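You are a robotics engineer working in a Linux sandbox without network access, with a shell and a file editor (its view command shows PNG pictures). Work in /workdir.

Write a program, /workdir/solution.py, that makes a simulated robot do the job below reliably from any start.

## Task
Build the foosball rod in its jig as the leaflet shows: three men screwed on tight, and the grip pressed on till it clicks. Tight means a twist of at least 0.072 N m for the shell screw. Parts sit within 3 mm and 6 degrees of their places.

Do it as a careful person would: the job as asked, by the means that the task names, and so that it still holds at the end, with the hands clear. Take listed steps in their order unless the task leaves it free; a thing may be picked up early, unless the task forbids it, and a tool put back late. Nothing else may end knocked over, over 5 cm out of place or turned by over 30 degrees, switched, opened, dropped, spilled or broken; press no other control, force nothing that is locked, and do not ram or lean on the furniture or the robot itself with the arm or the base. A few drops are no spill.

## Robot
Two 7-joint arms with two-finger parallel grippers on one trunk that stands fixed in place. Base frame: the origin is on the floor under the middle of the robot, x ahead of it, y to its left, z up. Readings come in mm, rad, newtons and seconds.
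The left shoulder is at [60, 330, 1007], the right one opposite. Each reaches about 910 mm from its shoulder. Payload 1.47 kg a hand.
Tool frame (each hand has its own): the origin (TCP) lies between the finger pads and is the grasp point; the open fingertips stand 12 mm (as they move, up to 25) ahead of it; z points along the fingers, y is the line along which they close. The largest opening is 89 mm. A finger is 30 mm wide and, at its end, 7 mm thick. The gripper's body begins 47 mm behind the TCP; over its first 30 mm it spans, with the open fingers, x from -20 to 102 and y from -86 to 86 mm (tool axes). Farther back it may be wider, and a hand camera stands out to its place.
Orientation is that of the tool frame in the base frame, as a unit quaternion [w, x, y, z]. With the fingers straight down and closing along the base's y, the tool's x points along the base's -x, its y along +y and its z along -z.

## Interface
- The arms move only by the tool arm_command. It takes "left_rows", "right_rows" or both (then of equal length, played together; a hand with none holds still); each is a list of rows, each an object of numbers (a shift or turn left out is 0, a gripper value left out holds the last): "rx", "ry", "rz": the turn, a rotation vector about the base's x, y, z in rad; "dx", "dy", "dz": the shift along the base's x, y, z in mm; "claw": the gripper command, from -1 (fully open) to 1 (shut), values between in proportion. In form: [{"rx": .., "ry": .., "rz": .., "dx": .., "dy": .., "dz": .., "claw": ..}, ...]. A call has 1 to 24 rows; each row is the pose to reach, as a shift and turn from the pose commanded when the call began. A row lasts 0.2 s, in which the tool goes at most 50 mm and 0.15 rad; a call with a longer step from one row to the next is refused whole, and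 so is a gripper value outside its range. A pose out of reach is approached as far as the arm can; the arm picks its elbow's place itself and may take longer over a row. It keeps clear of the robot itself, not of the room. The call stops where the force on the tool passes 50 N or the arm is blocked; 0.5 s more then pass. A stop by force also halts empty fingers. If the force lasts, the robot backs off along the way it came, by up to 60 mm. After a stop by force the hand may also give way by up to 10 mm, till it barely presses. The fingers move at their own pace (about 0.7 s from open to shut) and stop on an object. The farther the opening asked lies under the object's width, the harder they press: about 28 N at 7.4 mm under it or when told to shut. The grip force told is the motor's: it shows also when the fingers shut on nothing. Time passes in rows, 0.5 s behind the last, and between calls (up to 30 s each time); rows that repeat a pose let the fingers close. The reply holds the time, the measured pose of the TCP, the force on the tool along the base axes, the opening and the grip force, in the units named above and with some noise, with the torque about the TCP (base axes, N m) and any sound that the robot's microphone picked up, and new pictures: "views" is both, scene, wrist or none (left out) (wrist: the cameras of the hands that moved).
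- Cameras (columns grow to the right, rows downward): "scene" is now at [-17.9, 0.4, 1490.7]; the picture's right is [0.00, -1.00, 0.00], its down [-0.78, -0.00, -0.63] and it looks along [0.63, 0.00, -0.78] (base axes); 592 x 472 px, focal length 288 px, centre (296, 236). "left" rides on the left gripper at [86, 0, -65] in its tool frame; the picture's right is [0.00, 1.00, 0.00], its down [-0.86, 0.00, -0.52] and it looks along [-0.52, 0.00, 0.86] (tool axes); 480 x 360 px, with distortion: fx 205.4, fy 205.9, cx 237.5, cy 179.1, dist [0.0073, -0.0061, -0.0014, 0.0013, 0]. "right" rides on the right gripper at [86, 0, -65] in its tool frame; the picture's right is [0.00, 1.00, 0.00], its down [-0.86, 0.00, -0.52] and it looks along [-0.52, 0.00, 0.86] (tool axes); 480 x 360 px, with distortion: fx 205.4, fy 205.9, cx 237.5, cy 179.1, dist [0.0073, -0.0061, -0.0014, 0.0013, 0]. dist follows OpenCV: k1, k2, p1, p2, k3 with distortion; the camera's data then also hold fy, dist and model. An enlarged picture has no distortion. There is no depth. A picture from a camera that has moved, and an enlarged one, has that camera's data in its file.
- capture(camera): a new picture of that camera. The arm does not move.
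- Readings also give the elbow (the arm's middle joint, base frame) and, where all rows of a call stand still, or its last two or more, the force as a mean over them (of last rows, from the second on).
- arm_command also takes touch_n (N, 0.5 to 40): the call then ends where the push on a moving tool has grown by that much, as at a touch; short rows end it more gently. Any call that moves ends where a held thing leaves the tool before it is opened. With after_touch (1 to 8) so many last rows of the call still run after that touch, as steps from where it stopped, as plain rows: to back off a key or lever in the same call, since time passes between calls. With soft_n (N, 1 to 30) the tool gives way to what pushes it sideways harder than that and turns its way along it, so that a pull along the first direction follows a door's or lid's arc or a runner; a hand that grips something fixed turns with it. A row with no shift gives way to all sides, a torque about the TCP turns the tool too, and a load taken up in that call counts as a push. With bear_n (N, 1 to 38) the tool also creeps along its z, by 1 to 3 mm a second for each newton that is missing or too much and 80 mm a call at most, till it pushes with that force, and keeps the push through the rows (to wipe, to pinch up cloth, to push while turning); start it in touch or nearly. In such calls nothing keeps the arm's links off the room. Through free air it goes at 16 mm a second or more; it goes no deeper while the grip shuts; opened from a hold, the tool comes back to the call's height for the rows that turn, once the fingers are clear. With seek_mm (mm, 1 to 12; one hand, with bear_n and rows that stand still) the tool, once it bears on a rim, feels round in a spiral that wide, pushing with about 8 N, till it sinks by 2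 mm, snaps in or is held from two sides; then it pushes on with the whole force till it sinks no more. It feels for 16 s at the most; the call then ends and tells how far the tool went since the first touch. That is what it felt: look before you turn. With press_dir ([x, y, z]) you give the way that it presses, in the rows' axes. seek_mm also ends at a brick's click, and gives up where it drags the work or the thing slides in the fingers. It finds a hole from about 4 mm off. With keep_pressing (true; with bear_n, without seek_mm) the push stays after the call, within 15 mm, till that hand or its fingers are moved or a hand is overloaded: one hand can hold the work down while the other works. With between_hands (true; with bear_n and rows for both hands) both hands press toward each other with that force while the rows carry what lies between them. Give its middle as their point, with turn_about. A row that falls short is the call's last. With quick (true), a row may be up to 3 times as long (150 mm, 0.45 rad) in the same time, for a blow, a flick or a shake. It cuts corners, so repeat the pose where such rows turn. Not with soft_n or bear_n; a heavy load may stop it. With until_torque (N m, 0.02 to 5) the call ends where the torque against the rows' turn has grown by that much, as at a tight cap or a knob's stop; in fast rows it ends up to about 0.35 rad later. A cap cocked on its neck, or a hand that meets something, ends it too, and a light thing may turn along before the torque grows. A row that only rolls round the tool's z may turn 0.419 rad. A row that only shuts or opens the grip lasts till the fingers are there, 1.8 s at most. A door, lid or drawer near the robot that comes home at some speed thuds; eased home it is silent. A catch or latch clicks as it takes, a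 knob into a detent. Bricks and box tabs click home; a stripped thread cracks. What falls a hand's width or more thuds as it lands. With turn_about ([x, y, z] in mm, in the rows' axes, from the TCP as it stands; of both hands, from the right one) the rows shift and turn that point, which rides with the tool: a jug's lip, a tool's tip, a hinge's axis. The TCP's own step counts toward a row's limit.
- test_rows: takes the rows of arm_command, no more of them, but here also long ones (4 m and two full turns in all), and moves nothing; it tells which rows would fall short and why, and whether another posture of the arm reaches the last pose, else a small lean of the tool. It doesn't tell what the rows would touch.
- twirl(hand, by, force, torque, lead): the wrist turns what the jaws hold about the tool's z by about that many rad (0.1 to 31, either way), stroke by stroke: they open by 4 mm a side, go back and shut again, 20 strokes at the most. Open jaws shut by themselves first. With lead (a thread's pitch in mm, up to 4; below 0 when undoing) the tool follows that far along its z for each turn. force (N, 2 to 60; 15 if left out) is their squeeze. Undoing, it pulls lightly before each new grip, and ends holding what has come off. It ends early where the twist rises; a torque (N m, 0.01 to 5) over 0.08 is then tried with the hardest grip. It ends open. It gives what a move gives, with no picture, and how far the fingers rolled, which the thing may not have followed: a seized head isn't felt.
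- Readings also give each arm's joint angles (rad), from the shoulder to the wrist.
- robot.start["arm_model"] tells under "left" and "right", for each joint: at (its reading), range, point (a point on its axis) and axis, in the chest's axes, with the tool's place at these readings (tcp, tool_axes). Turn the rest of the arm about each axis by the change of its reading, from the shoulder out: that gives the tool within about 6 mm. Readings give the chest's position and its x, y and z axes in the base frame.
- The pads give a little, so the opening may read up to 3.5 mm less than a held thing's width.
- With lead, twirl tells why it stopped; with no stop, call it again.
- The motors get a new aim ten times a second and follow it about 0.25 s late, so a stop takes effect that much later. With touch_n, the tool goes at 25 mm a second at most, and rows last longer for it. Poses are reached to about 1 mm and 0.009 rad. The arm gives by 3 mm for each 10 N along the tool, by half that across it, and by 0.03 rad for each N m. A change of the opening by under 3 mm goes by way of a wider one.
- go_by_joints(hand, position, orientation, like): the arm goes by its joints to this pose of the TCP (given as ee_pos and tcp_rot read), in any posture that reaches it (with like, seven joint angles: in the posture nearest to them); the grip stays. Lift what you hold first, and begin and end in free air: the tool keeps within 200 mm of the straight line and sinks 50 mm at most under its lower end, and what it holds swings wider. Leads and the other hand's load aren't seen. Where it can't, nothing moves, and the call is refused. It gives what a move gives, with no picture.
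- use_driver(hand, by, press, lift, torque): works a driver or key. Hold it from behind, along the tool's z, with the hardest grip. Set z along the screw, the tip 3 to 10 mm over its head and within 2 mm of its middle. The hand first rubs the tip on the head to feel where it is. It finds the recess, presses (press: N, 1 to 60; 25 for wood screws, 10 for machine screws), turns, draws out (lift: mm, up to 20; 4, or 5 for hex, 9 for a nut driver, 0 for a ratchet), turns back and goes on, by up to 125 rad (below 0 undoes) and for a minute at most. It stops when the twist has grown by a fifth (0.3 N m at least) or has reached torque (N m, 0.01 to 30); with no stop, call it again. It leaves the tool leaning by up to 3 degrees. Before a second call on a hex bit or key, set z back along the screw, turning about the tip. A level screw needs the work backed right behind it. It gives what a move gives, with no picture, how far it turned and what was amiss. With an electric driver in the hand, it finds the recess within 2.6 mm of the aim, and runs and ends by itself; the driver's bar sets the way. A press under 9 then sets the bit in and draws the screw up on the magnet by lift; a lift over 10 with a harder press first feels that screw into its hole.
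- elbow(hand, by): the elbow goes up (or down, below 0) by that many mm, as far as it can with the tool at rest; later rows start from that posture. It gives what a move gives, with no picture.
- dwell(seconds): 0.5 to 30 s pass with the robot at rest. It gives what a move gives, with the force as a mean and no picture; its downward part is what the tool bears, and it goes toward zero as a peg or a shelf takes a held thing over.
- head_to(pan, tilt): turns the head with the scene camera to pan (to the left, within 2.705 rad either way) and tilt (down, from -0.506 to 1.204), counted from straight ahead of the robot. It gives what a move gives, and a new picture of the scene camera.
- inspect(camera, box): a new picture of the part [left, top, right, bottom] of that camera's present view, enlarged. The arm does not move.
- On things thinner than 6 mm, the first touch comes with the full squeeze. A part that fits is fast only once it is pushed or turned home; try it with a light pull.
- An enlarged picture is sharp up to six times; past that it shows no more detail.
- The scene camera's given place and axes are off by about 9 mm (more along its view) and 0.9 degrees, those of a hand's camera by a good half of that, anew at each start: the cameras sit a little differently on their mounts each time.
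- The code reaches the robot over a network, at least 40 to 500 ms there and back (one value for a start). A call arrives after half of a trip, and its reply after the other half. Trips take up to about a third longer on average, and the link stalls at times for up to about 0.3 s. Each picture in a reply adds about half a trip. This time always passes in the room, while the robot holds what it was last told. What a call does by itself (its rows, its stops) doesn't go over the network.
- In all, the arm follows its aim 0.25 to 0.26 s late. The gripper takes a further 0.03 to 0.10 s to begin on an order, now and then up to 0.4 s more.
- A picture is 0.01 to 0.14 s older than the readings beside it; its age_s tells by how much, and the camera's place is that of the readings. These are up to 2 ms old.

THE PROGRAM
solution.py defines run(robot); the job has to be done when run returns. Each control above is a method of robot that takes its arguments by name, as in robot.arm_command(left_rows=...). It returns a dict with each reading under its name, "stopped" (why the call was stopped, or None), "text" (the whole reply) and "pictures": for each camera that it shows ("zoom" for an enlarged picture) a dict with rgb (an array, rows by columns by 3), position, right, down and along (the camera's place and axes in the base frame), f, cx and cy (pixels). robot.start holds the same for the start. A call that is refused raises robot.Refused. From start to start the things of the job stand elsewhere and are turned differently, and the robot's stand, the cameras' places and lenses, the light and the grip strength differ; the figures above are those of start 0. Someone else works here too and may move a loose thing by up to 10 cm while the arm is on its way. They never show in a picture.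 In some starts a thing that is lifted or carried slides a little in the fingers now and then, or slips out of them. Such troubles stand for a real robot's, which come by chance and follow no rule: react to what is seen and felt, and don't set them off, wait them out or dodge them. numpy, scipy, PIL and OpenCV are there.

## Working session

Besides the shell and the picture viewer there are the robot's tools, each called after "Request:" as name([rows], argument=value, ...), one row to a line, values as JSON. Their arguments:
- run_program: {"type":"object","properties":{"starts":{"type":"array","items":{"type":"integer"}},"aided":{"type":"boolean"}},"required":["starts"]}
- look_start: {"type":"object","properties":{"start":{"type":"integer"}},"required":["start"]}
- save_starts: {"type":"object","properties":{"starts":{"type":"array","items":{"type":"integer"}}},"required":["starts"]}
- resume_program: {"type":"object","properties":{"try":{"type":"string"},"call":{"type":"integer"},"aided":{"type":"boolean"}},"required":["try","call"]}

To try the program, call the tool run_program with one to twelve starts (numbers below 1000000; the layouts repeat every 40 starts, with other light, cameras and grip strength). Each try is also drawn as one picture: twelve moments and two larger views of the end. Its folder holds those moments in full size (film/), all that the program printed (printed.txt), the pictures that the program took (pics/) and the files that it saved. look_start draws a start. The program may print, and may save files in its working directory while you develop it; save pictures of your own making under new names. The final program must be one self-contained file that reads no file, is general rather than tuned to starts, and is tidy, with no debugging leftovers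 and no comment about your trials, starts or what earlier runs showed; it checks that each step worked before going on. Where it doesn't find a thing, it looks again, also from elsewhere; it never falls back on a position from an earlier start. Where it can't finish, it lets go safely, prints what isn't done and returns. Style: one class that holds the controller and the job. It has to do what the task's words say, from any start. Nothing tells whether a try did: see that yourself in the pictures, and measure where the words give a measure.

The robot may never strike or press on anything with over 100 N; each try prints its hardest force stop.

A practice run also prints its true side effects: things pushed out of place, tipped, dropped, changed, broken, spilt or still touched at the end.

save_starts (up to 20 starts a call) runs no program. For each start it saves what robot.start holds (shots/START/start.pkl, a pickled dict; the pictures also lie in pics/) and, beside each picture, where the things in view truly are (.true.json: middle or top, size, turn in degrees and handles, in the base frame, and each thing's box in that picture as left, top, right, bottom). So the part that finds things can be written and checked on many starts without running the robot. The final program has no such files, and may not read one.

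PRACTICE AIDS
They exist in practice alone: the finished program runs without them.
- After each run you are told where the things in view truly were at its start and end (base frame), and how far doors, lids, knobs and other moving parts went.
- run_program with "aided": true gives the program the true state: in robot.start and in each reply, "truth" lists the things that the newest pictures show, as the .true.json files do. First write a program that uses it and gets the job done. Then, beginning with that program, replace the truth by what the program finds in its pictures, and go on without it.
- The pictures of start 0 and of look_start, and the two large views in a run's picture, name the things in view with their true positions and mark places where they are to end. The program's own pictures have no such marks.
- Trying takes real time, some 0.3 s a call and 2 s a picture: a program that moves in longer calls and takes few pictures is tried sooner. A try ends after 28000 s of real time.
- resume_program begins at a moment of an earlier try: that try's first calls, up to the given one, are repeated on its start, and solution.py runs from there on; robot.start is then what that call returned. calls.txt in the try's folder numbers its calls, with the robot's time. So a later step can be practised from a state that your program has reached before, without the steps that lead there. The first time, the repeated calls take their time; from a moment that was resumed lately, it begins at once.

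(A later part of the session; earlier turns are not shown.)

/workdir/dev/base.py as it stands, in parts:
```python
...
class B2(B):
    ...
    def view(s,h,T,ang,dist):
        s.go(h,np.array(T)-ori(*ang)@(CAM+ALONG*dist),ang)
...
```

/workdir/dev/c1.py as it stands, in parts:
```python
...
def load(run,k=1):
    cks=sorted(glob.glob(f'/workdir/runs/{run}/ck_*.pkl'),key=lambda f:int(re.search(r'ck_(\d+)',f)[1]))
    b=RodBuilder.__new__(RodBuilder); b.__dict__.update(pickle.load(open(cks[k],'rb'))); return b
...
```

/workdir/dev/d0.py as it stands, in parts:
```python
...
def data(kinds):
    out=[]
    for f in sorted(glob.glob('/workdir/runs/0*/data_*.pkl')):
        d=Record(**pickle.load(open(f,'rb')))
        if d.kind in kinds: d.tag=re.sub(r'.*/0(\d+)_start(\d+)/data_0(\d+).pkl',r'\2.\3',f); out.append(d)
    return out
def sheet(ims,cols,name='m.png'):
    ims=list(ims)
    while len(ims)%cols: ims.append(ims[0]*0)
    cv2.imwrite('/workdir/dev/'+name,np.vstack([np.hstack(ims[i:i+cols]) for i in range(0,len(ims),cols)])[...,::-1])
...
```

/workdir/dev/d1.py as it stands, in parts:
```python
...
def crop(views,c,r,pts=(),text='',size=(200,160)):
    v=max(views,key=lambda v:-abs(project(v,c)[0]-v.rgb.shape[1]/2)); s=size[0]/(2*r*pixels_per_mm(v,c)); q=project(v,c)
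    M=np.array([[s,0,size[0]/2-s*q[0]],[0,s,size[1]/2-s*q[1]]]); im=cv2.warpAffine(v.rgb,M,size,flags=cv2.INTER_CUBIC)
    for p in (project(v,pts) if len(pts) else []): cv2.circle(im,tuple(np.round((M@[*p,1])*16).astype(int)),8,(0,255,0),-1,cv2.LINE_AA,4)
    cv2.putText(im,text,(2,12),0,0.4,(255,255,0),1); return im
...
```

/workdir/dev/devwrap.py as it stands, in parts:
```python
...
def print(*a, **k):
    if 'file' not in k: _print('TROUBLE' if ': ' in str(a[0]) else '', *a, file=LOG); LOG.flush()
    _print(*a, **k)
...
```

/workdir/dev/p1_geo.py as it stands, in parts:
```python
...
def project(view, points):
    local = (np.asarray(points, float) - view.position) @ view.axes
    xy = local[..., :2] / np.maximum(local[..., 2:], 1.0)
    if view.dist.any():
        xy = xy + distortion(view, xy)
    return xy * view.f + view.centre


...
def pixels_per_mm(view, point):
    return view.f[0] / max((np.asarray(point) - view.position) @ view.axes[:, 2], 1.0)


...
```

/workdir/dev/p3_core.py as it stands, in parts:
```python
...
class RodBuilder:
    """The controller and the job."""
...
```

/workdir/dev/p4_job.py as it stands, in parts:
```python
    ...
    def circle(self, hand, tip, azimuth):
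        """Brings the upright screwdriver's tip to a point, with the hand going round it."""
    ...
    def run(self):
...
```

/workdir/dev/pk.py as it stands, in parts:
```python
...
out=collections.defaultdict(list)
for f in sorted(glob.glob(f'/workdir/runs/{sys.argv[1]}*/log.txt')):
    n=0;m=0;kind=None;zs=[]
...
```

```bash
cd /workdir; cat dev/devwrap.py dev/slips.py dev/x16.py dev/x17.py dev/d0.py dev/d1.py dev/ed.py dev/c1.py
```

```text
# ---- development only
import pickle, sys, time, traceback, json
np.set_printoptions(suppress=True, precision=2, linewidth=200)
def note(*a):
    print(*a, file=LOG); LOG.flush()
class Spy:
    def __init__(s, robot, n=0):
        s.r, s.n, s.start, s.Refused = robot, n, robot.start, robot.Refused
    def __getattr__(s, name):
        f = getattr(s.r, name)
        def g(**k):
            try:
                o = f(**k)
            except s.Refused as e:
                note('   REFUSED', name, e); raise
            s.n += 1
            hs = [h for h in HANDS if (h + '_rows' in k or k.get('hand') == h) and h + '_ee_pos' in o]
            opts = {a: b for a, b in k.items() if 'rows' not in a}
            t = ' '.join(f"{h[0]}x{len(k.get(h+'_rows',[]))} {np.round(o[h+'_ee_pos'],1).tolist()} F{o[h+'_contact_force']} T{o[h+'_ft_torque']} w{o[h+'_gripper_width']} g{o[h+'_grasp_force']}" + (f" q{np.round(o[h+'_joint angles'],2).tolist()}" if len(k.get(h+'_rows',[]))>5 else '') for h in hs)
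            extra = [l for l in o['text'].split('\n') if not l.startswith(('left_', 'right_', 'time:', 'chest', 'head pan', 'stopped', 'left joints allow', 'right joints allow')) and l != o.get('stopped')] if name not in ('inspect', 'capture', 'head_to') else ''
            note(f"   #{s.n} t{o.get('time',0):.0f} {name.replace('arm_command','')} {opts or ''} {t}", 'STOP:' + o['stopped'].replace('the force on the tool changed by as much as was asked','touch')[:160] if o.get('stopped') else '', ' | '.join(extra)[:400])
            return o
        return g
def checkpoint(b, tag=''):
    d = {k: v for k, v in b.__dict__.items() if k not in ('robot','steps')}
    d['readings'] = {k: v for k, v in d['readings'].items() if k != 'pictures'}
    pickle.dump(d, open(f'ck_{b.robot.n}.pkl', 'wb')); note('CHECKPOINT', b.robot.n, tag)
def make_builder(robot, resume=None):
    global LOG
    LOG = open('log.txt', 'w')
    if resume:
        import glob
        b = RodBuilder.__new__(RodBuilder)
        b.__dict__.update(pickle.load(open(glob.glob(f'/workdir/runs/{resume[0]}*/ck_{resume[1]}.pkl')[0], 'rb')))
        b.robot = Spy(robot, resume[1]); b.readings.update(robot.start)
        return b
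    return RodBuilder(Spy(robot))
def debug_fit(view, kind, guess, place, share, b):
    im = view.rgb.copy(); pts, n = outline(view, MODELS[kind], place)
    for p in project(view, apply(place, pts)): cv2.circle(im, tuple(np.round(p*16).astype(int)), 10, (0,255,0), -1, cv2.LINE_AA, 4)
    cv2.imwrite(f'fit_{b.robot.n:04d}.jpg', im[..., ::-1])
    pickle.dump((view, kind, guess, place, b.jig), open(f'fit_{b.robot.n:04d}.pkl', 'wb'))
    d = inverse(guess) @ place
    note(f'FIT {kind} {share:.2f} moved', d[:3,3], np.round(turn_vector(d[:3,:3])*1000).astype(int), 'in jig', np.round(b.in_jig(place[:3,3]),1))
def spy_on(name, after=None, before=None):
    f = getattr(RodBuilder, name)
    def g(b, *a, **k):
        if before: before(b, *a, **k)
        o = f(b, *a, **k)
        if after: after(b, o, *a, **k)
        return o
    setattr(RodBuilder, name, g)
spy_on('refit', lambda b, o, hand, kind, guess, *a, **k: debug_fit(o.view, kind, guess, o.pose, o.share, b))
spy_on('slide_in', lambda b, o, hand, place, way, *a, **k: note('SLID short', round(way @ (place - b.held_pose(hand))[:3,3], 2), b.in_jig(b.held_pose(hand)[:3,3])))
spy_on('tuck_in', lambda b, o, hand, home: note('TUCKED', apply(inverse(home), b.held_pose(hand)[:3,3])))
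spy_on('find_mouth', lambda b, o, grip: note('MOUTH toward', b.jig[:3,:3].T @ grip.pose[:3,0]))
spy_on('draw_driver', lambda b, o, hand, head: note('DRAWN'))
spy_on('feel_height', lambda b, o, *a, **k: note('HEIGHT', round(o, 2)))
spy_on('twist_felt', lambda b, o, hand, head: note('TWIST', round(o, 3), 'tip', b.in_jig(apply(b.held_pose(hand), DRIVER_TIP)), 'az', round(np.arctan2(b.tool(hand)[1,2], b.tool(hand)[0,2]), 2)))
spy_on('survey', lambda b, o: note('SURVEY', [(t.kind, *np.round(b.in_jig(middle_of(t))[:2]).astype(int).tolist(), round(float(t.share), 2)) for t in b.things if not t.done and hasattr(t, 'share')], len(b.clutter)))
spy_on('calibrate', lambda b, o, hand: note('CAL', b.jig[:3,3], round(yaw_of(b.jig), 4), b.mount_error[hand]*[1,1,1,1000,1000,1000]))
spy_on('pick', before=lambda b, p: note('PICK', p.thing.kind, p.hand, round(p.cost, 1), 'at', np.round(b.in_jig(middle_of(p.thing))), 'to', np.round(b.in_jig(p.goal[:3,3]))))
spy_on('attempt', before=lambda b, name, step: (checkpoint(b, f'== {name} (real {time.time()-T0:.0f} s)')))
T0 = time.time()
_print = print
def print(*a, **k):
    if 'file' not in k: _print('TROUBLE' if ': ' in str(a[0]) else '', *a, file=LOG); LOG.flush()
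    _print(*a, **k)
def run_from(robot, resume=None, first=None, last=None):
    b = make_builder(robot, resume)
    if first or last:
        steps = list(b.steps()); names = [n for n, _ in steps]
        steps = steps[names.index(first) if first else 0:names.index(last)+1 if last else None]
        b.steps = lambda: steps
    try:
        b.run()
    except Exception:
        print(traceback.format_exc())
    return b
def shot(b, hand, head, tag):
    v=b.look(hand,head+corners(*[(-12,12)]*3)); c=np.round(project(v,head)).astype(int)
    o=np.clip(c-(60,75),0,(360,240)); im=cv2.resize(v.rgb[o[1]:o[1]+120,o[0]:o[0]+120],None,fx=2,fy=2,interpolation=cv2.INTER_CUBIC)
    tip=apply(b.held_pose(hand),DRIVER_TIP)
    for p,c in ((tip,(0,255,0)),(head,(0,255,255))):
        q=(project(v,p)-o+.5)*2-.5; cv2.circle(im,tuple(np.round(q).astype(int)),2,c,-1)
    cv2.imwrite(f'shot_{b.robot.n:04d}.png',im[...,::-1])
    tr=[(x['centre'],x['yaw']) for x in b.readings.get('truth',[]) if 'shell screw' in x['name'] and np.linalg.norm((x['centre']-head)[:2])<6]
    note(tag,'tip-head',tip-head,tr)
spy_on('set_driver', lambda b, o, hand, nest, az: shot(b, hand, o, 'SET'))
spy_on('sweep', lambda b, o, hand, head, az: shot(b, hand, head, 'SWEPT'))
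_bc = bore_contrast
def bore_contrast(view, end):
    c = _bc(view, end); note('BORE', round(c, 2), end[:3,0], round(unit(view.position-end[:3,3])@end[:3,0], 2)); return c

# ---- slip harness
TRUE = {'back': 'back shell', 'front': 'front shell', 'screw': 'shell screw', 'grip': 'rod grip', 'driver': 'screwdriver'}
class Slippy(Spy):
    due = None; dropped = None; truth = {}
    def __getattr__(s, name):
        g = Spy.__getattr__(s, name)
        def h(**k):
            if s.due and name == 'arm_command' and s.due[0] + '_rows' in k and s.b.held[s.due[0]]:
                hand, left = s.due; rows = k[hand + '_rows']; thing = s.b.held[hand]
                if left < len(rows) and len(rows) < 20 and len(k) == 1:
                    i = max(int(left), 0); rows += [dict(rows[-1]) for _ in range(max(i + 4 - len(rows), 0))]
                    for j, r in enumerate(rows):
                        if j >= i: r['claw'] = 1 - 2 * (thing.gripped_width + 5) / 89 if j < i + 2 else 1.0
                    s.due = None
                    s.dropped = (thing.kind, s.b.held_pose(hand)[:3, 3] + [rows[i].get(a, 0) for a in ('dx', 'dy', 'dz')])
                    note('DROP', thing.kind, 'from', s.b.in_jig(s.dropped[1]).round())
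                    g(**k); k = {hand + '_rows': [{'claw': 1.0}]}
                else: s.due = (hand, left - len(rows) - 3)
            o = g(**k)
            if name == 'inspect' and 'truth' in o: s.seen += o['truth']
            return o
        return h
def with_slips(b, chance, most, seed=0):
    s = b.robot = Slippy(b.robot.r, b.robot.n); s.b = b; s.seen = []; s.count = 0
    s.rng = np.random.default_rng(int(abs(b.readings['left_ee_pos'][0]) * 10 + abs(b.cameras['scene']['position'][0]) * 100) + seed)
    def after_pick(b, o, plan):
        s.due = None
        if s.count < most and s.rng.random() < chance.get(plan.thing.kind, 0):
            s.due = (plan.hand, s.rng.uniform(0, 18)); s.count += 1
    def after_survey(b, o):
        if s.dropped:
            kind, at = s.dropped; s.dropped = None
            tr = [t for t in s.seen if TRUE[kind] in t['name']]
            t = min(tr, key=lambda t: np.linalg.norm((t['centre'] - at)[:2]), default=None)
            c = np.array(t['centre']) if t else at
            mine = min(b.loose(kind), key=lambda m: np.linalg.norm(middle_of(m) - c), default=None)
            note('LANDED', kind, t and (b.in_jig(c).round(), t['yaw'], t['tilt']), 'mine', mine and (b.in_jig(middle_of(mine)).round(), round(np.degrees(yaw_of(mine.pose))), round(mine.share, 2)))
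            v = b.look('scene', c + corners(*[(-40, 40)] * 3)); im = v.rgb.copy()
            if mine:
                for p in project(v, apply(mine.pose, outline(v, MODELS[kind], mine.pose)[0])): cv2.circle(im, tuple(np.round(p).astype(int)), 0, (0, 255, 0), -1)
            q = np.clip(np.round(project(v, c)).astype(int) - (130, 110), 0, (592 - 260, 472 - 220))
            cv2.imwrite(f'drop_{s.n:04d}.png', im[q[1]:q[1] + 220, q[0]:q[0] + 260, ::-1])
            pickle.dump((VIEWS, s.seen, b.jig, [t for t in b.things if t.done]), open(f'drop_{s.n:04d}.pkl', 'wb'))
    def before_attempt(b, *a): s.count = 0
    def keep(b, o): VIEWS[:] = o
    spy_on('table_views', keep)
    spy_on('pick', after_pick); spy_on('survey', after_survey, lambda b: s.seen.clear()); spy_on('attempt', before=before_attempt)
VIEWS = []
def run_steps(b, keep):
    steps = [s for s in b.steps() if keep(s[0])]
    b.steps = lambda: steps
    try: b.run()
    except Exception: print(traceback.format_exc())

# ---- slip harness
TRUE = {'back': 'back shell', 'front': 'front shell', 'screw': 'shell screw', 'grip': 'rod grip', 'driver': 'screwdriver'}
class Slippy(Spy):
    due = None; dropped = None; truth = {}
    def __getattr__(s, name):
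        g = Spy.__getattr__(s, name)
        def h(**k):
            if s.due and name == 'arm_command' and s.due[0] + '_rows' in k and s.b.held[s.due[0]]:
                hand, left = s.due; rows = k[hand + '_rows']; thing = s.b.held[hand]
                if left < len(rows) and len(rows) < 20 and len(k) == 1:
                    i = max(int(left), 0); rows += [dict(rows[-1]) for _ in range(max(i + 4 - len(rows), 0))]
                    for j, r in enumerate(rows):
                        if j >= i: r['claw'] = 1 - 2 * (thing.gripped_width + 5) / 89 if j < i + 2 else 1.0
                    s.due = None
                    s.dropped = (thing.kind, s.b.held_pose(hand)[:3, 3] + [rows[i].get(a, 0) for a in ('dx', 'dy', 'dz')])
                    note('DROP', thing.kind, 'from', s.b.in_jig(s.dropped[1]).round())
                    g(**k); k = {hand + '_rows': [{'claw': 1.0}]}
                else: s.due = (hand, left - len(rows) - 3)
            o = g(**k)
            if name == 'inspect' and 'truth' in o: s.seen += o['truth']
            return o
        return h
def with_slips(b, chance, most, seed=0):
    s = b.robot = Slippy(b.robot.r, b.robot.n); s.b = b; s.seen = []; s.count = 0
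    s.rng = np.random.default_rng(int(abs(b.readings['left_ee_pos'][0]) * 10 + abs(b.cameras['scene']['position'][0]) * 100) + seed)
    def after_pick(b, o, plan):
        s.due = None
        if s.count < most and s.rng.random() < chance.get(plan.thing.kind, 0):
            s.due = (plan.hand, s.rng.uniform(0, 18)); s.count += 1
    def after_survey(b, o):
        if s.dropped:
            kind, at = s.dropped; s.dropped = None
            tr = [t for t in s.seen if TRUE[kind] in t['name']]
            t = min(tr, key=lambda t: np.linalg.norm((t['centre'] - at)[:2]), default=None)
            c = np.array(t['centre']) if t else at
            mine = min(b.loose(kind), key=lambda m: np.linalg.norm(middle_of(m) - c), default=None)
            note('LANDED', kind, t and (b.in_jig(c).round(), t['yaw'], t['tilt']), 'mine', mine and (b.in_jig(middle_of(mine)).round(), round(np.degrees(yaw_of(mine.pose))), round(mine.share, 2)))
            v = b.look('scene', c + corners(*[(-40, 40)] * 3)); im = v.rgb.copy()
            if mine:
                for p in project(v, apply(mine.pose, outline(v, MODELS[kind], mine.pose)[0])): cv2.circle(im, tuple(np.round(p).astype(int)), 0, (0, 255, 0), -1)
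            q = np.clip(np.round(project(v, c)).astype(int) - (130, 110), 0, (592 - 260, 472 - 220))
            cv2.imwrite(f'drop_{s.n:04d}.png', im[q[1]:q[1] + 220, q[0]:q[0] + 260, ::-1])
            pickle.dump((VIEWS, s.seen, b.jig, [t for t in b.things if t.done]), open(f'drop_{s.n:04d}.pkl', 'wb'))
    def before_attempt(b, *a): s.count = 0
    def keep(b, o): VIEWS[:] = o
    spy_on('table_views', keep)
    spy_on('pick', after_pick); spy_on('survey', after_survey, lambda b: s.seen.clear()); spy_on('attempt', before=before_attempt)
VIEWS = []
def run_steps(b, keep):
    steps = [s for s in b.steps() if keep(s[0])]
    b.steps = lambda: steps
    try: b.run()
    except Exception: print(traceback.format_exc())
ATTEMPTS = 4
def run(robot):
    b = make_builder(robot)
    with_slips(b, {'back': 0.7, 'front': 0.7, 'screw': 0.7}, 1)
    run_steps(b, lambda n: not any(w in n for w in ('running', 'tighten', 'grip')))

# ---- slip harness
TRUE = {'back': 'back shell', 'front': 'front shell', 'screw': 'shell screw', 'grip': 'rod grip', 'driver': 'screwdriver'}
class Slippy(Spy):
    due = None; dropped = None; truth = {}
    def __getattr__(s, name):
        g = Spy.__getattr__(s, name)
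        def h(**k):
            if s.due and name == 'arm_command' and s.due[0] + '_rows' in k and s.b.held[s.due[0]]:
                hand, left = s.due; rows = k[hand + '_rows']; thing = s.b.held[hand]
                if left < len(rows) and len(rows) < 20 and len(k) == 1:
                    i = max(int(left), 0); rows += [dict(rows[-1]) for _ in range(max(i + 4 - len(rows), 0))]
                    for j, r in enumerate(rows):
                        if j >= i: r['claw'] = 1 - 2 * (thing.gripped_width + 5) / 89 if j < i + 2 else 1.0
                    s.due = None
                    s.dropped = (thing.kind, s.b.held_pose(hand)[:3, 3] + [rows[i].get(a, 0) for a in ('dx', 'dy', 'dz')])
                    note('DROP', thing.kind, 'from', s.b.in_jig(s.dropped[1]).round())
                    g(**k); k = {hand + '_rows': [{'claw': 1.0}]}
                else: s.due = (hand, left - len(rows) - 3)
            o = g(**k)
            if name == 'inspect' and 'truth' in o: s.seen += o['truth']
            return o
        return h
def with_slips(b, chance, most, seed=0):
    s = b.robot = Slippy(b.robot.r, b.robot.n); s.b = b; s.seen = []; s.count = 0
    s.rng = np.random.default_rng(int(abs(b.readings['left_ee_pos'][0]) * 10 + abs(b.cameras['scene']['position'][0]) * 100) + seed)
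    def after_pick(b, o, plan):
        s.due = None
        if s.count < most and s.rng.random() < chance.get(plan.thing.kind, 0):
            s.due = (plan.hand, s.rng.uniform(0, 18)); s.count += 1
    def after_survey(b, o):
        if s.dropped:
            kind, at = s.dropped; s.dropped = None
            tr = [t for t in s.seen if TRUE[kind] in t['name']]
            t = min(tr, key=lambda t: np.linalg.norm((t['centre'] - at)[:2]), default=None)
            c = np.array(t['centre']) if t else at
            mine = min(b.loose(kind), key=lambda m: np.linalg.norm(middle_of(m) - c), default=None)
            note('LANDED', kind, t and (b.in_jig(c).round(), t['yaw'], t['tilt']), 'mine', mine and (b.in_jig(middle_of(mine)).round(), round(np.degrees(yaw_of(mine.pose))), round(mine.share, 2)))
            v = b.look('scene', c + corners(*[(-40, 40)] * 3)); im = v.rgb.copy()
            if mine:
                for p in project(v, apply(mine.pose, outline(v, MODELS[kind], mine.pose)[0])): cv2.circle(im, tuple(np.round(p).astype(int)), 0, (0, 255, 0), -1)
            q = np.clip(np.round(project(v, c)).astype(int) - (130, 110), 0, (592 - 260, 472 - 220))
            cv2.imwrite(f'drop_{s.n:04d}.png', im[q[1]:q[1] + 220, q[0]:q[0] + 260, ::-1])
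            pickle.dump((VIEWS, s.seen, b.jig, [t for t in b.things if t.done]), open(f'drop_{s.n:04d}.pkl', 'wb'))
    def before_attempt(b, *a): s.count = 0
    def keep(b, o): VIEWS[:] = o
    spy_on('table_views', keep)
    spy_on('pick', after_pick); spy_on('survey', after_survey, lambda b: s.seen.clear()); spy_on('attempt', before=before_attempt)
VIEWS = []
def run_steps(b, keep):
    steps = [s for s in b.steps() if keep(s[0])]
    b.steps = lambda: steps
    try: b.run()
    except Exception: print(traceback.format_exc())
def run(robot):
    b = make_builder(robot); with_slips(b, {}, 0); s = b.robot; rng = s.rng
    def drop(kind):
        cands = [t for t in b.loose(kind) if not getattr(t, 'used', 0)]
        plan = cheapest(b.plan(t, square=False) for t in cands)
        if not plan: return
        b.pick(plan); hand, thing = plan.hand, plan.thing
        for _ in range(200):
            mode = rng.random()
            if mode < 0.4: p = (rng.uniform(-70, 30), rng.choice(NESTS) + rng.uniform(-45, 45))
            elif mode < 0.6: p = (rng.choice([-94, 61, 0, -149]) + rng.uniform(-15, 15), rng.uniform(-260, 260))
            elif mode < 0.8: p = (rng.uniform(-100, 60), rng.choice([-1, 1]) * rng.uniform(235, 330))
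            else: p = (rng.uniform(-160, 130), rng.uniform(-400, 400))
            rot = turn(UP * rng.uniform(-3.2, 3.2)) @ thing.pose[:3, :3]
            if kind == 'screw': rot = turn(rng.normal(0, 0.15, 3)) @ rot
            place = pose(apply(b.jig, (*p, 40)), rot); tool = place @ inverse(thing.in_hand)
            tool = b.above(hand, tool, b.top_between(tool[:3, 3], tool[:3, 3]) + 12)
            way = turn(UP * rng.uniform(-3.2, 3.2))[:, 0]
            if within_reach(hand, tool) and within_reach(hand, shifted(tool, way * 60)) and within_reach(hand, shifted(tool, -way * 50)) and all(
                    np.linalg.norm((middle_of(t) - place[:3, 3])[:2]) > 90 for t in b.things if getattr(t, 'used', 0)): break
        v = rng.uniform(3, 22)
        b.travel(hand, shifted(tool, -way * v * 2.5))
        rows = [make_row(pose(), pose(way * v * (i + 1)), thing.gripped_width + 5 if i else None) for i in range(4)]
        b.call('arm_command', **{hand + '_rows': rows}); b.held[hand] = None
        b.set_opening(50, hand); b.park(*HANDS)
        s.seen.clear(); views = b.table_views(); truth = list(s.seen)
        others = [t for t in b.things if t is not thing]
        tr = [t for t in truth if TRUE[kind] in t['name'] and all(np.linalg.norm(middle_of(o) - t['centre']) > (12 if kind != 'driver' else 0) for o in others if o.kind == kind)]
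        t = min(tr, key=lambda t: np.linalg.norm((t['centre'] - place[:3, 3])[:2]), default=None)
        note('DROPPED', kind, np.round(p), t and (b.in_jig(t['centre']).round(), t['yaw'], t['tilt']))
        b.things = others
        if t:
            c = np.array(t['centre']); r = {'screw': 35, 'driver': 120}.get(kind, 80); close = []
            b.clutter = np.vstack([b.clutter, c + UP * 15])
            for side in (1, -1, 0):
                h = b.view_from(c, unit(UP + side * 0.6 * b.jig[:3, 1]), {'screw': 170, 'driver': 260}.get(kind, 210))
                if h: close.append(b.look(h, c + corners((-r, r), (-r, r), [0])))
            pickle.dump(dict(kind=kind, true=t, truth=truth, scene=views, close=close, jig=b.jig, others=others, clutter=b.clutter, aimed=place), open(f'data_{s.n:04d}.pkl', 'wb'))
            R = turn(UP * np.radians(t['yaw'] + 90))
            b.things.append(Record(kind=kind, pose=pose(c, R), done=False, used=1, share=1))
    def safe(f, *a):
        try: f(*a)
        except Trouble as e: note('TROUBLE', e); b.free_hands()
    b.prepare()
    if rng.random() < 0.4:
        for n in (190., 0.): safe(b.seat_shell, 'back', n)
        for k in ('back', 'front', 'screw', 'front', 'grip', 'front', 'screw', 'screw', 'driver'): safe(drop, k)
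    else:
        for n in (190., 0., -190.): safe(b.seat_shell, 'back', n)
        safe(b.lay_rod); safe(b.seat_shell, 'front', float(rng.choice([0, -190])))
        for k in ('screw', 'screw', 'front', 'screw', 'front', 'driver', 'grip'): safe(drop, k)
    b.park(*HANDS)
from c1 import *
def data(kinds):
    out=[]
    for f in sorted(glob.glob('/workdir/runs/0*/data_*.pkl')):
        d=Record(**pickle.load(open(f,'rb')))
        if d.kind in kinds: d.tag=re.sub(r'.*/0(\d+)_start(\d+)/data_0(\d+).pkl',r'\2.\3',f); out.append(d)
    return out
def sheet(ims,cols,name='m.png'):
    ims=list(ims)
    while len(ims)%cols: ims.append(ims[0]*0)
    cv2.imwrite('/workdir/dev/'+name,np.vstack([np.hstack(ims[i:i+cols]) for i in range(0,len(ims),cols)])[...,::-1])
def tile(v,text,pts=(),size=(240,180),col=(0,255,0)):
    im=cv2.resize(v.rgb,size,interpolation=cv2.INTER_AREA); s=size[0]/v.rgb.shape[1]
    for p in (project(v,pts) if len(pts) else []): cv2.circle(im,tuple(np.round(((p+.5)*s-.5)*16).astype(int)),6,col,-1,cv2.LINE_AA,4)
    cv2.putText(im,text,(2,12),0,0.4,(255,255,0),1); return im
if __name__=='__main__':
    D=data(sys.argv[1].split(','))
    sheet([tile(d.close[-1],f"{d.tag} {d.kind[0]} t{d.true['tilt']} z{int(d.true['centre'][2]-758)}") for d in D if d.close],7); print(len(D),[len(d.close) for d in D])
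from d0 import *
def builder(d):
    b=RodBuilder.__new__(RodBuilder); b.jig=d.jig; b.held=dict.fromkeys(HANDS); b.clutter=d.clutter; b.failed_grasps=[]
    b.things=[t for t in d.others if t.done or t.kind=='rod']
    return b
def crop(views,c,r,pts=(),text='',size=(200,160)):
    v=max(views,key=lambda v:-abs(project(v,c)[0]-v.rgb.shape[1]/2)); s=size[0]/(2*r*pixels_per_mm(v,c)); q=project(v,c)
    M=np.array([[s,0,size[0]/2-s*q[0]],[0,s,size[1]/2-s*q[1]]]); im=cv2.warpAffine(v.rgb,M,size,flags=cv2.INTER_CUBIC)
    for p in (project(v,pts) if len(pts) else []): cv2.circle(im,tuple(np.round((M@[*p,1])*16).astype(int)),8,(0,255,0),-1,cv2.LINE_AA,4)
    cv2.putText(im,text,(2,12),0,0.4,(255,255,0),1); return im
if __name__=='__main__':
    ims=[]
    for d in data(['screw']):
        b=builder(d); table=shifted(b.jig,-UP*PLATE_THICK); c=np.array(d.true['centre'])
        leaflet=find_leaflet(d.scene,table)
        b.recognise(d.scene,table@pose((*np.mean(TABLE,1),0)),np.ptp(TABLE,axis=1)/2,[] if leaflet is None else [apply(leaflet,LEAFLET)])
        S=b.loose('screw'); m=min(S,key=lambda s:np.linalg.norm(apply(s.pose,(13,0,0))-c),default=None)
        e=np.linalg.norm(apply(m.pose,(13,0,0))-c) if m else 999
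        ims.append(crop(d.scene,c,30,apply(m.pose,[(0,0,0),(26,0,0)]) if m else (),f"{d.tag} e{e:.0f} n{len(S)} s{m.share if m else 0:.2f}"))
    sheet(ims,8)
def sub(path, old, new, count=1):
    s=open(path).read()
    assert s.count(old)>=1, (path, old)
    assert count!=1 or s.count(old)==1, ('many', old)
    open(path,'w').write(s.replace(old,new))
def block(path, start, end, new):
    s=open(path).read()
    i=s.index(start); j=s.index(end,i) if end else len(s)
    open(path,'w').write(s[:i]+new+s[j:])
P1,P2,P3,P4=('/workdir/dev/'+p for p in ('p1_geo.py','p2_models.py','p3_core.py','p4_job.py'))
import pickle,glob,re,sys
src=''.join(open(f'/workdir/dev/{p}.py').read() for p in ('p1_geo','p2_models','p3_core','p4_job'))
exec(src)
np.set_printoptions(suppress=True,precision=2,linewidth=200)
def load(run,k=1):
    cks=sorted(glob.glob(f'/workdir/runs/{run}/ck_*.pkl'),key=lambda f:int(re.search(r'ck_(\d+)',f)[1]))
    b=RodBuilder.__new__(RodBuilder); b.__dict__.update(pickle.load(open(cks[k],'rb'))); return b
if __name__=='__main__':
  for s in (0,1,3,5,6,7,8,9):
    b=load(f'031_start{s}')
    print('start',s,b.jig[:3,3],round(yaw_of(b.jig)*1000,1))
    for cam in HANDS:
        r=[(project(make_view(p,b.mount_error[c]),apply(b.jig,LABELS[i]))-px)/pixels_per_mm(make_view(p),apply(b.jig,LABELS[i])) for c,p,i,px in b.sightings if c==cam]
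        print('  ',cam,b.mount_error[cam]*[1,1,1,1e3,1e3,1e3],'n',len(r),'res mm',np.linalg.norm(r,axis=1))
```

```bash
cd /workdir/dev; cat > mkfinal.sh <<'EOF'
#!/bin/bash
cd /workdir/dev; cat p1_geo.py <(echo; echo) p2_models.py p3_core.py p4_job.py <(printf '\n\ndef run(robot):\n    RodBuilder(robot).run()\n') > ../solution.py; python3 -c "import ast;ast.parse(open('/workdir/solution.py').read())"
EOF
chmod +x mkfinal.sh; ./mkfinal.sh; mkdir -p bak/s2; cp p?_*.py bak/s2/; tail -c 300 p2_models.py; echo ----; head -c 100 p3_core.py; python3 d0.py back,front
```

```text
margin = corners((-5, 5), (-5, 5), [0])
    grown = [(body[:, None] + margin).reshape(-1, 3) for body in known]
    points = grid[off_table([Record(**{**vars(view), "hidden": grown}) for view in views], grid, 4)]
    return np.vstack([points + UP * z for z in (-height / 4, height / 8, height / 2)])
----
def reach_margin(hand, tool, wrist_flipped=False):
    """How much farther the arm could stretch at 31 [3, 3, 3, 3, 3, 3, 3, 3, 3, 3, 3, 3, 3, 3, 3, 3, 3, 3, 3, 3, 3, 3, 3, 3, 3, 3, 3, 3, 3, 3, 3]
```

View /workdir/dev/m.png

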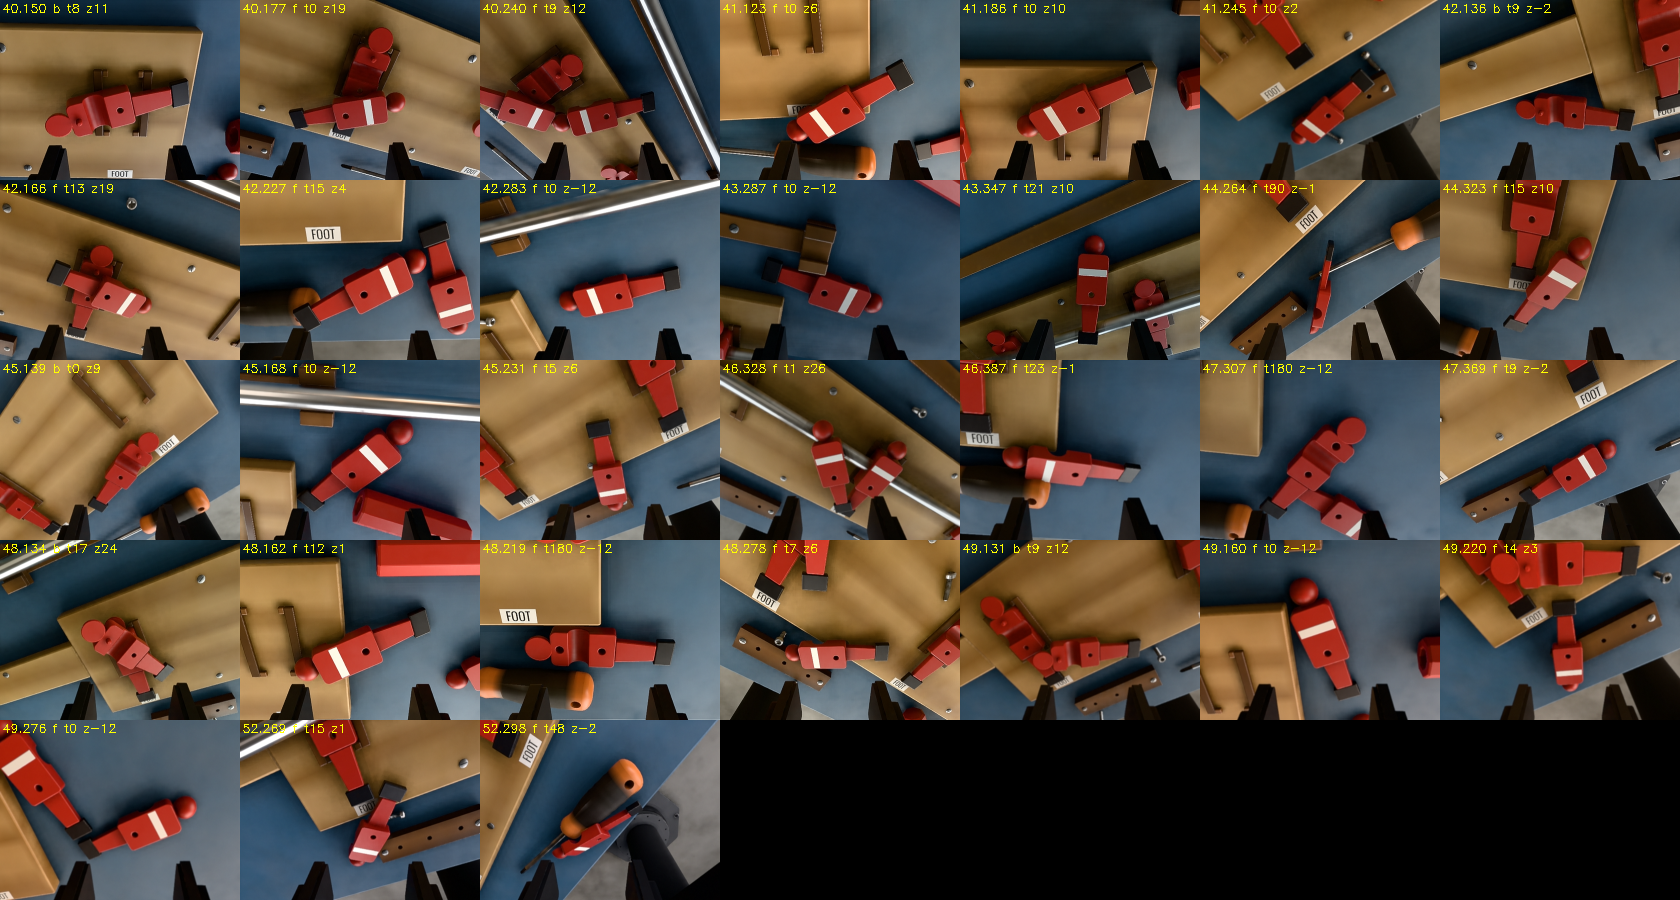

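```bash
cd /workdir; grep -H "slipped" runs/0{2,3}*/printed.txt | grep -v "037_" | sed 's/runs\///; s/\/printed.txt//' | cut -c1-130; python3 - <<'EOF'
import json,glob,collections
c=collections.Counter()
for f in glob.glob('shots/*/pics/*scene*.true.json'):
    d=json.load(open(f)); 
    L=d if isinstance(d,list) else d.get('things',d)
    c[tuple(sorted(collections.Counter(t['name'].rstrip(' 0123456789') for t in L).items()))]+=1
for k,v in c.items(): print(v,k)
EOF
cd dev; python3 d0.py screw
```

```text
035_start13:tightening the middle screw: the screwdriver slipped out of the left hand
035_start13:the grip: the grip slipped out of the right hand
035_start13:the grip: the grip slipped out of the right hand
035_start20:tightening the left screw: the screwdriver slipped out of the left hand
035_start20:inserting the right screw: the screw slipped out of the left hand
28 (('cross screwdriver', 1), ('foosball man back shell', 3), ('foosball man front shell', 3), ('rod grip', 1), ('shell screw', 3), ('spare foosball rod', 1))
2 (('cross screwdriver', 1), ('foosball man back shell', 3), ('foosball man front shell', 3), ('rod grip', 1), ('shell screw', 2), ('spare foosball rod', 1))
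29 [3, 3, 3, 3, 3, 3, 3, 3, 3, 3, 3, 3, 3, 3, 3, 3, 3, 3, 3, 3, 3, 3, 3, 3, 3, 3, 3, 3, 3]
```

View /workdir/dev/m.png

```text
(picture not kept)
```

```bash
cd /workdir; tail -5 solution.py; grep -H "slipped" runs/0*/log.txt | grep -v "037_" | sed 's/runs\///; s/\/log.txt//' | cut -c1-130; ls runs | sed 's/_start.*//' | uniq -c | tail -12; cat runs/035_start13/printed.txt runs/035_start20/printed.txt
```

```text
        print("Not done: " + "; ".join(name for name, _ in steps) if steps else "The rod is built.")


def run(robot):
    RodBuilder(robot).run()
035_start13:TROUBLE tightening the middle screw: the screwdriver slipped out of the left hand
035_start13:TROUBLE the grip: the grip slipped out of the right hand
035_start13:TROUBLE the grip: the grip slipped out of the right hand
035_start20:TROUBLE tightening the left screw: the screwdriver slipped out of the left hand
035_start20:TROUBLE inserting the right screw: the screw slipped out of the left hand
038_start40:TROUBLE the front shell slipped out of the right hand
038_start41:TROUBLE the back shell slipped out of the left hand
038_start41:TROUBLE the back shell slipped out of the right hand
038_start45:TROUBLE the front shell slipped out of the right hand
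038_start52:TROUBLE the grip slipped out of the right hand
      1 027
      2 028
      1 029
      1 030
      8 031
      3 032
      4 033
      4 034
     12 035
      1 036
     10 037
     12 038
tightening the middle screw: the screwdriver slipped out of the left hand
the grip: the grip slipped out of the right hand
the grip: the grip slipped out of the right hand
The rod is built.
tightening the left screw: the screwdriver slipped out of the left hand
inserting the right screw: the screw slipped out of the left hand
inserting the right screw: the screw cannot be gripped where it lies
inserting the right screw: the screw cannot be gripped where it lies
Not done: inserting the right screw; running down the right screw; tightening the right screw; putting the screwdriver back; the grip
```

```bash
cd /workdir/dev; cat > d2.py <<'EOF'
from d1 import *
def oddness(view, scale):
    size=int(9*scale)*2+1
    rgb=cv2.GaussianBlur(view.rgb,(0,0),0.5*scale)
    diff=np.log(rgb+10.)-np.log(cv2.medianBlur(rgb,size)+10.)
    return diff
if __name__=='__main__':
    D=data(['screw']); ims=[]
    for i in (1,8,21):
        d=D[i]; c=np.array(d.true['centre'])
        v=max(d.scene,key=lambda v:-abs(project(v,c)[0]-296)); s=pixels_per_mm(v,c); print(s,len(d.scene))
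        df=oddness(v,s); a=np.abs(df[...,2]-df[...,0]); b=np.abs(df.mean(2))
        im=v.rgb.copy(); cv2.circle(im,tuple(project(v,c).astype(int)),25,(0,255,0))
        ims+=[im]+[np.repeat(np.clip(x*400,0,255).astype(np.uint8)[...,None],3,2) for x in (a,b)]
    sheet(ims,3)
EOF
python3 d2.py
```

```text
0.9605974428801745 3
1.0880028716597858 3
1.137532362595322 3
```

View /workdir/dev/m.png

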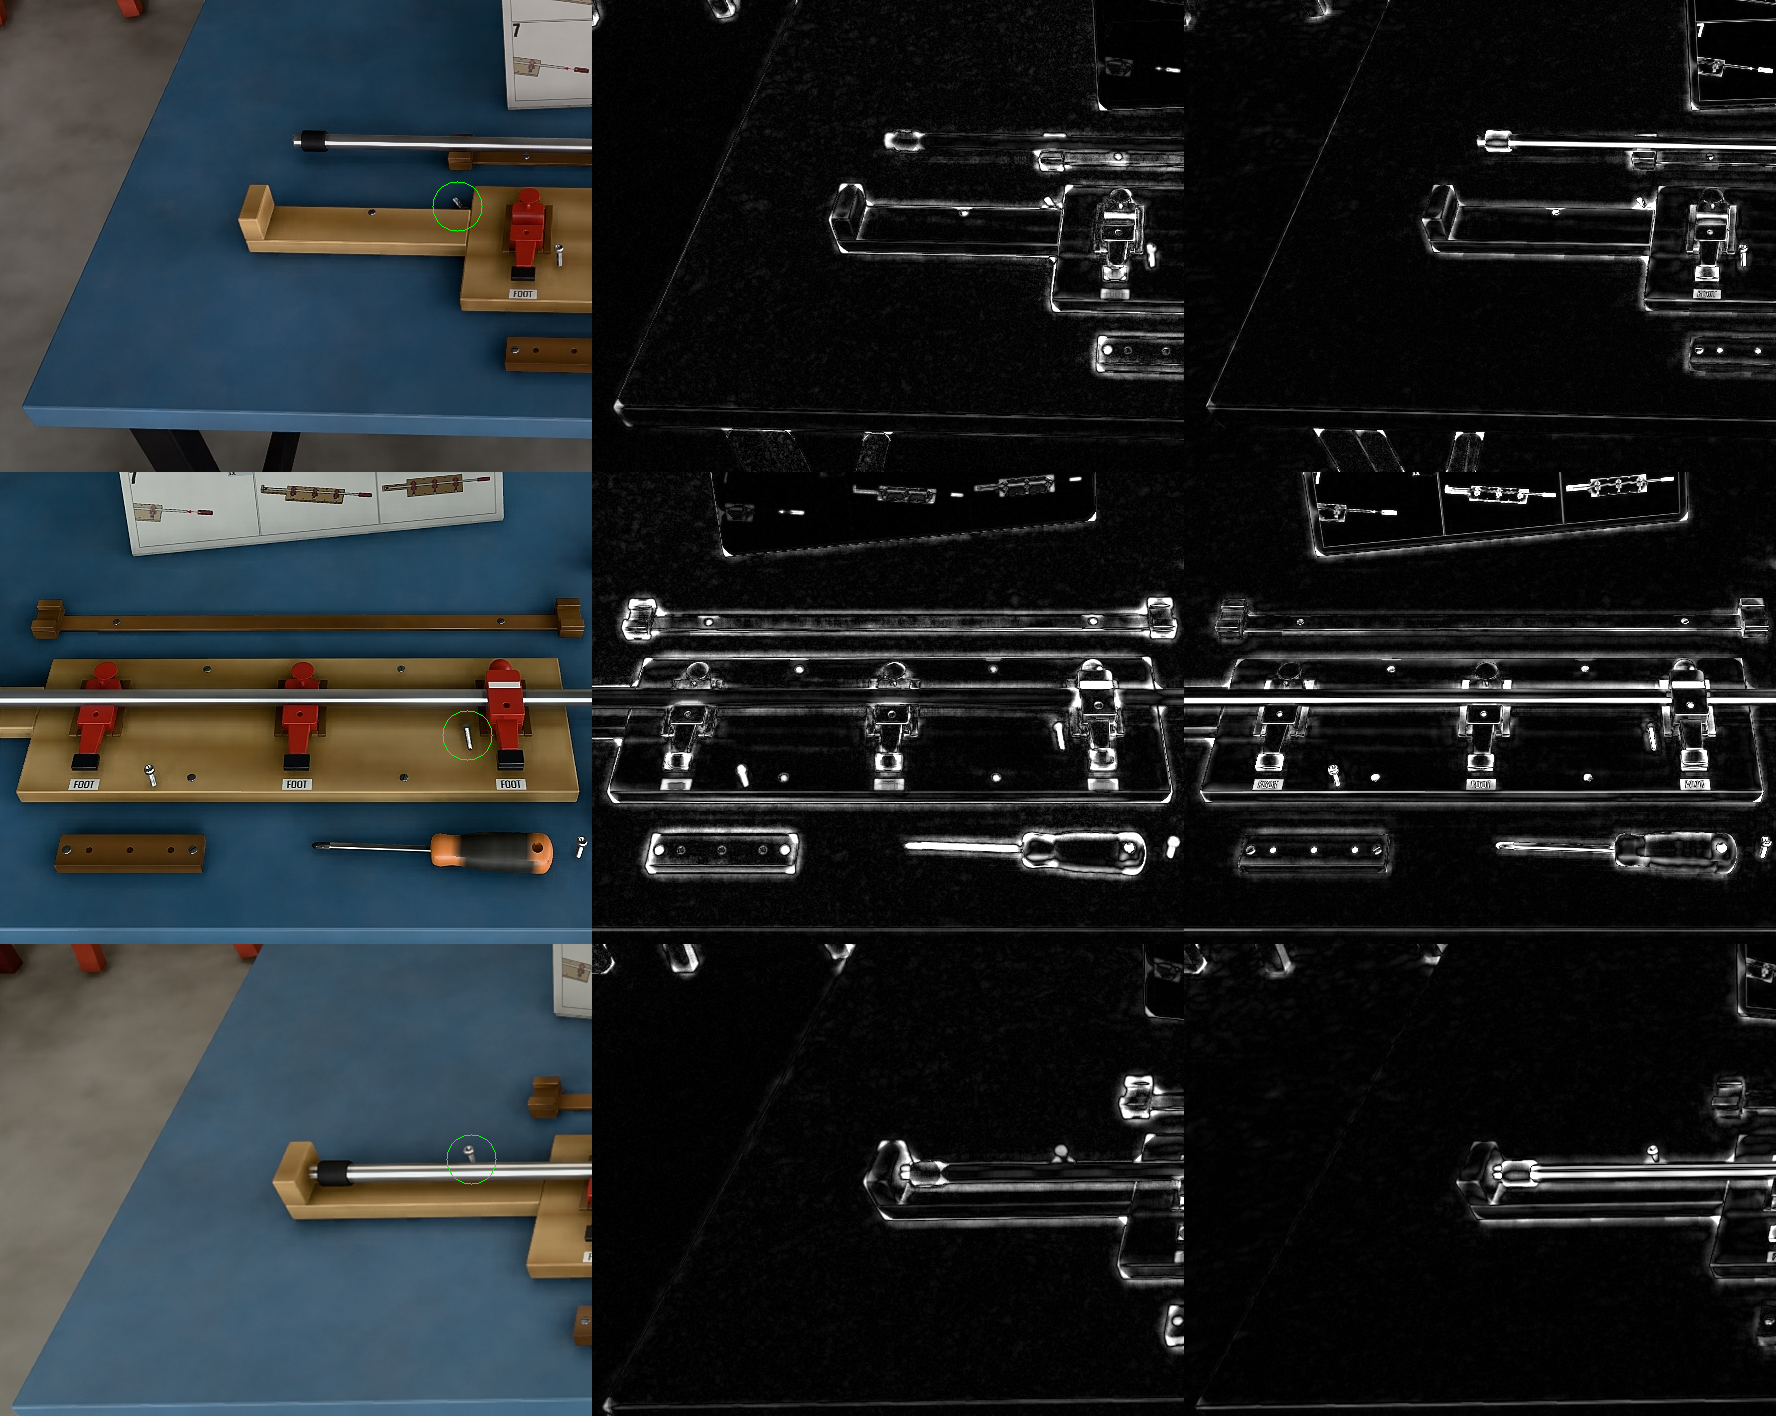

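```bash
cd /workdir/dev; cat > d2.py <<'EOF'
from d1 import *
def tint(view,scale):
    rgb=cv2.GaussianBlur(view.rgb.astype(np.float32),(0,0),0.5*scale)+8
    return np.log(rgb[...,2]/rgb[...,0])
if __name__=='__main__':
    D=data(['screw']); ims=[]
    for d in D:
        c=np.array(d.true['centre'])
        for vs in (d.scene,d.close[-1:]):
            v=max(vs,key=lambda v:-abs(project(v,c)[0]-296)); s=pixels_per_mm(v,c)
            t=tint(v,s); g=cv2.applyColorMap(np.clip(128+t*110,0,255).astype(np.uint8),cv2.COLORMAP_JET)
            ims.append(crop([Record(**{**vars(v),'rgb':g})],c,30,text=d.tag,size=(150,120)))
    sheet(ims,10)
EOF
python3 d2.py
```

```text
(no output)
```

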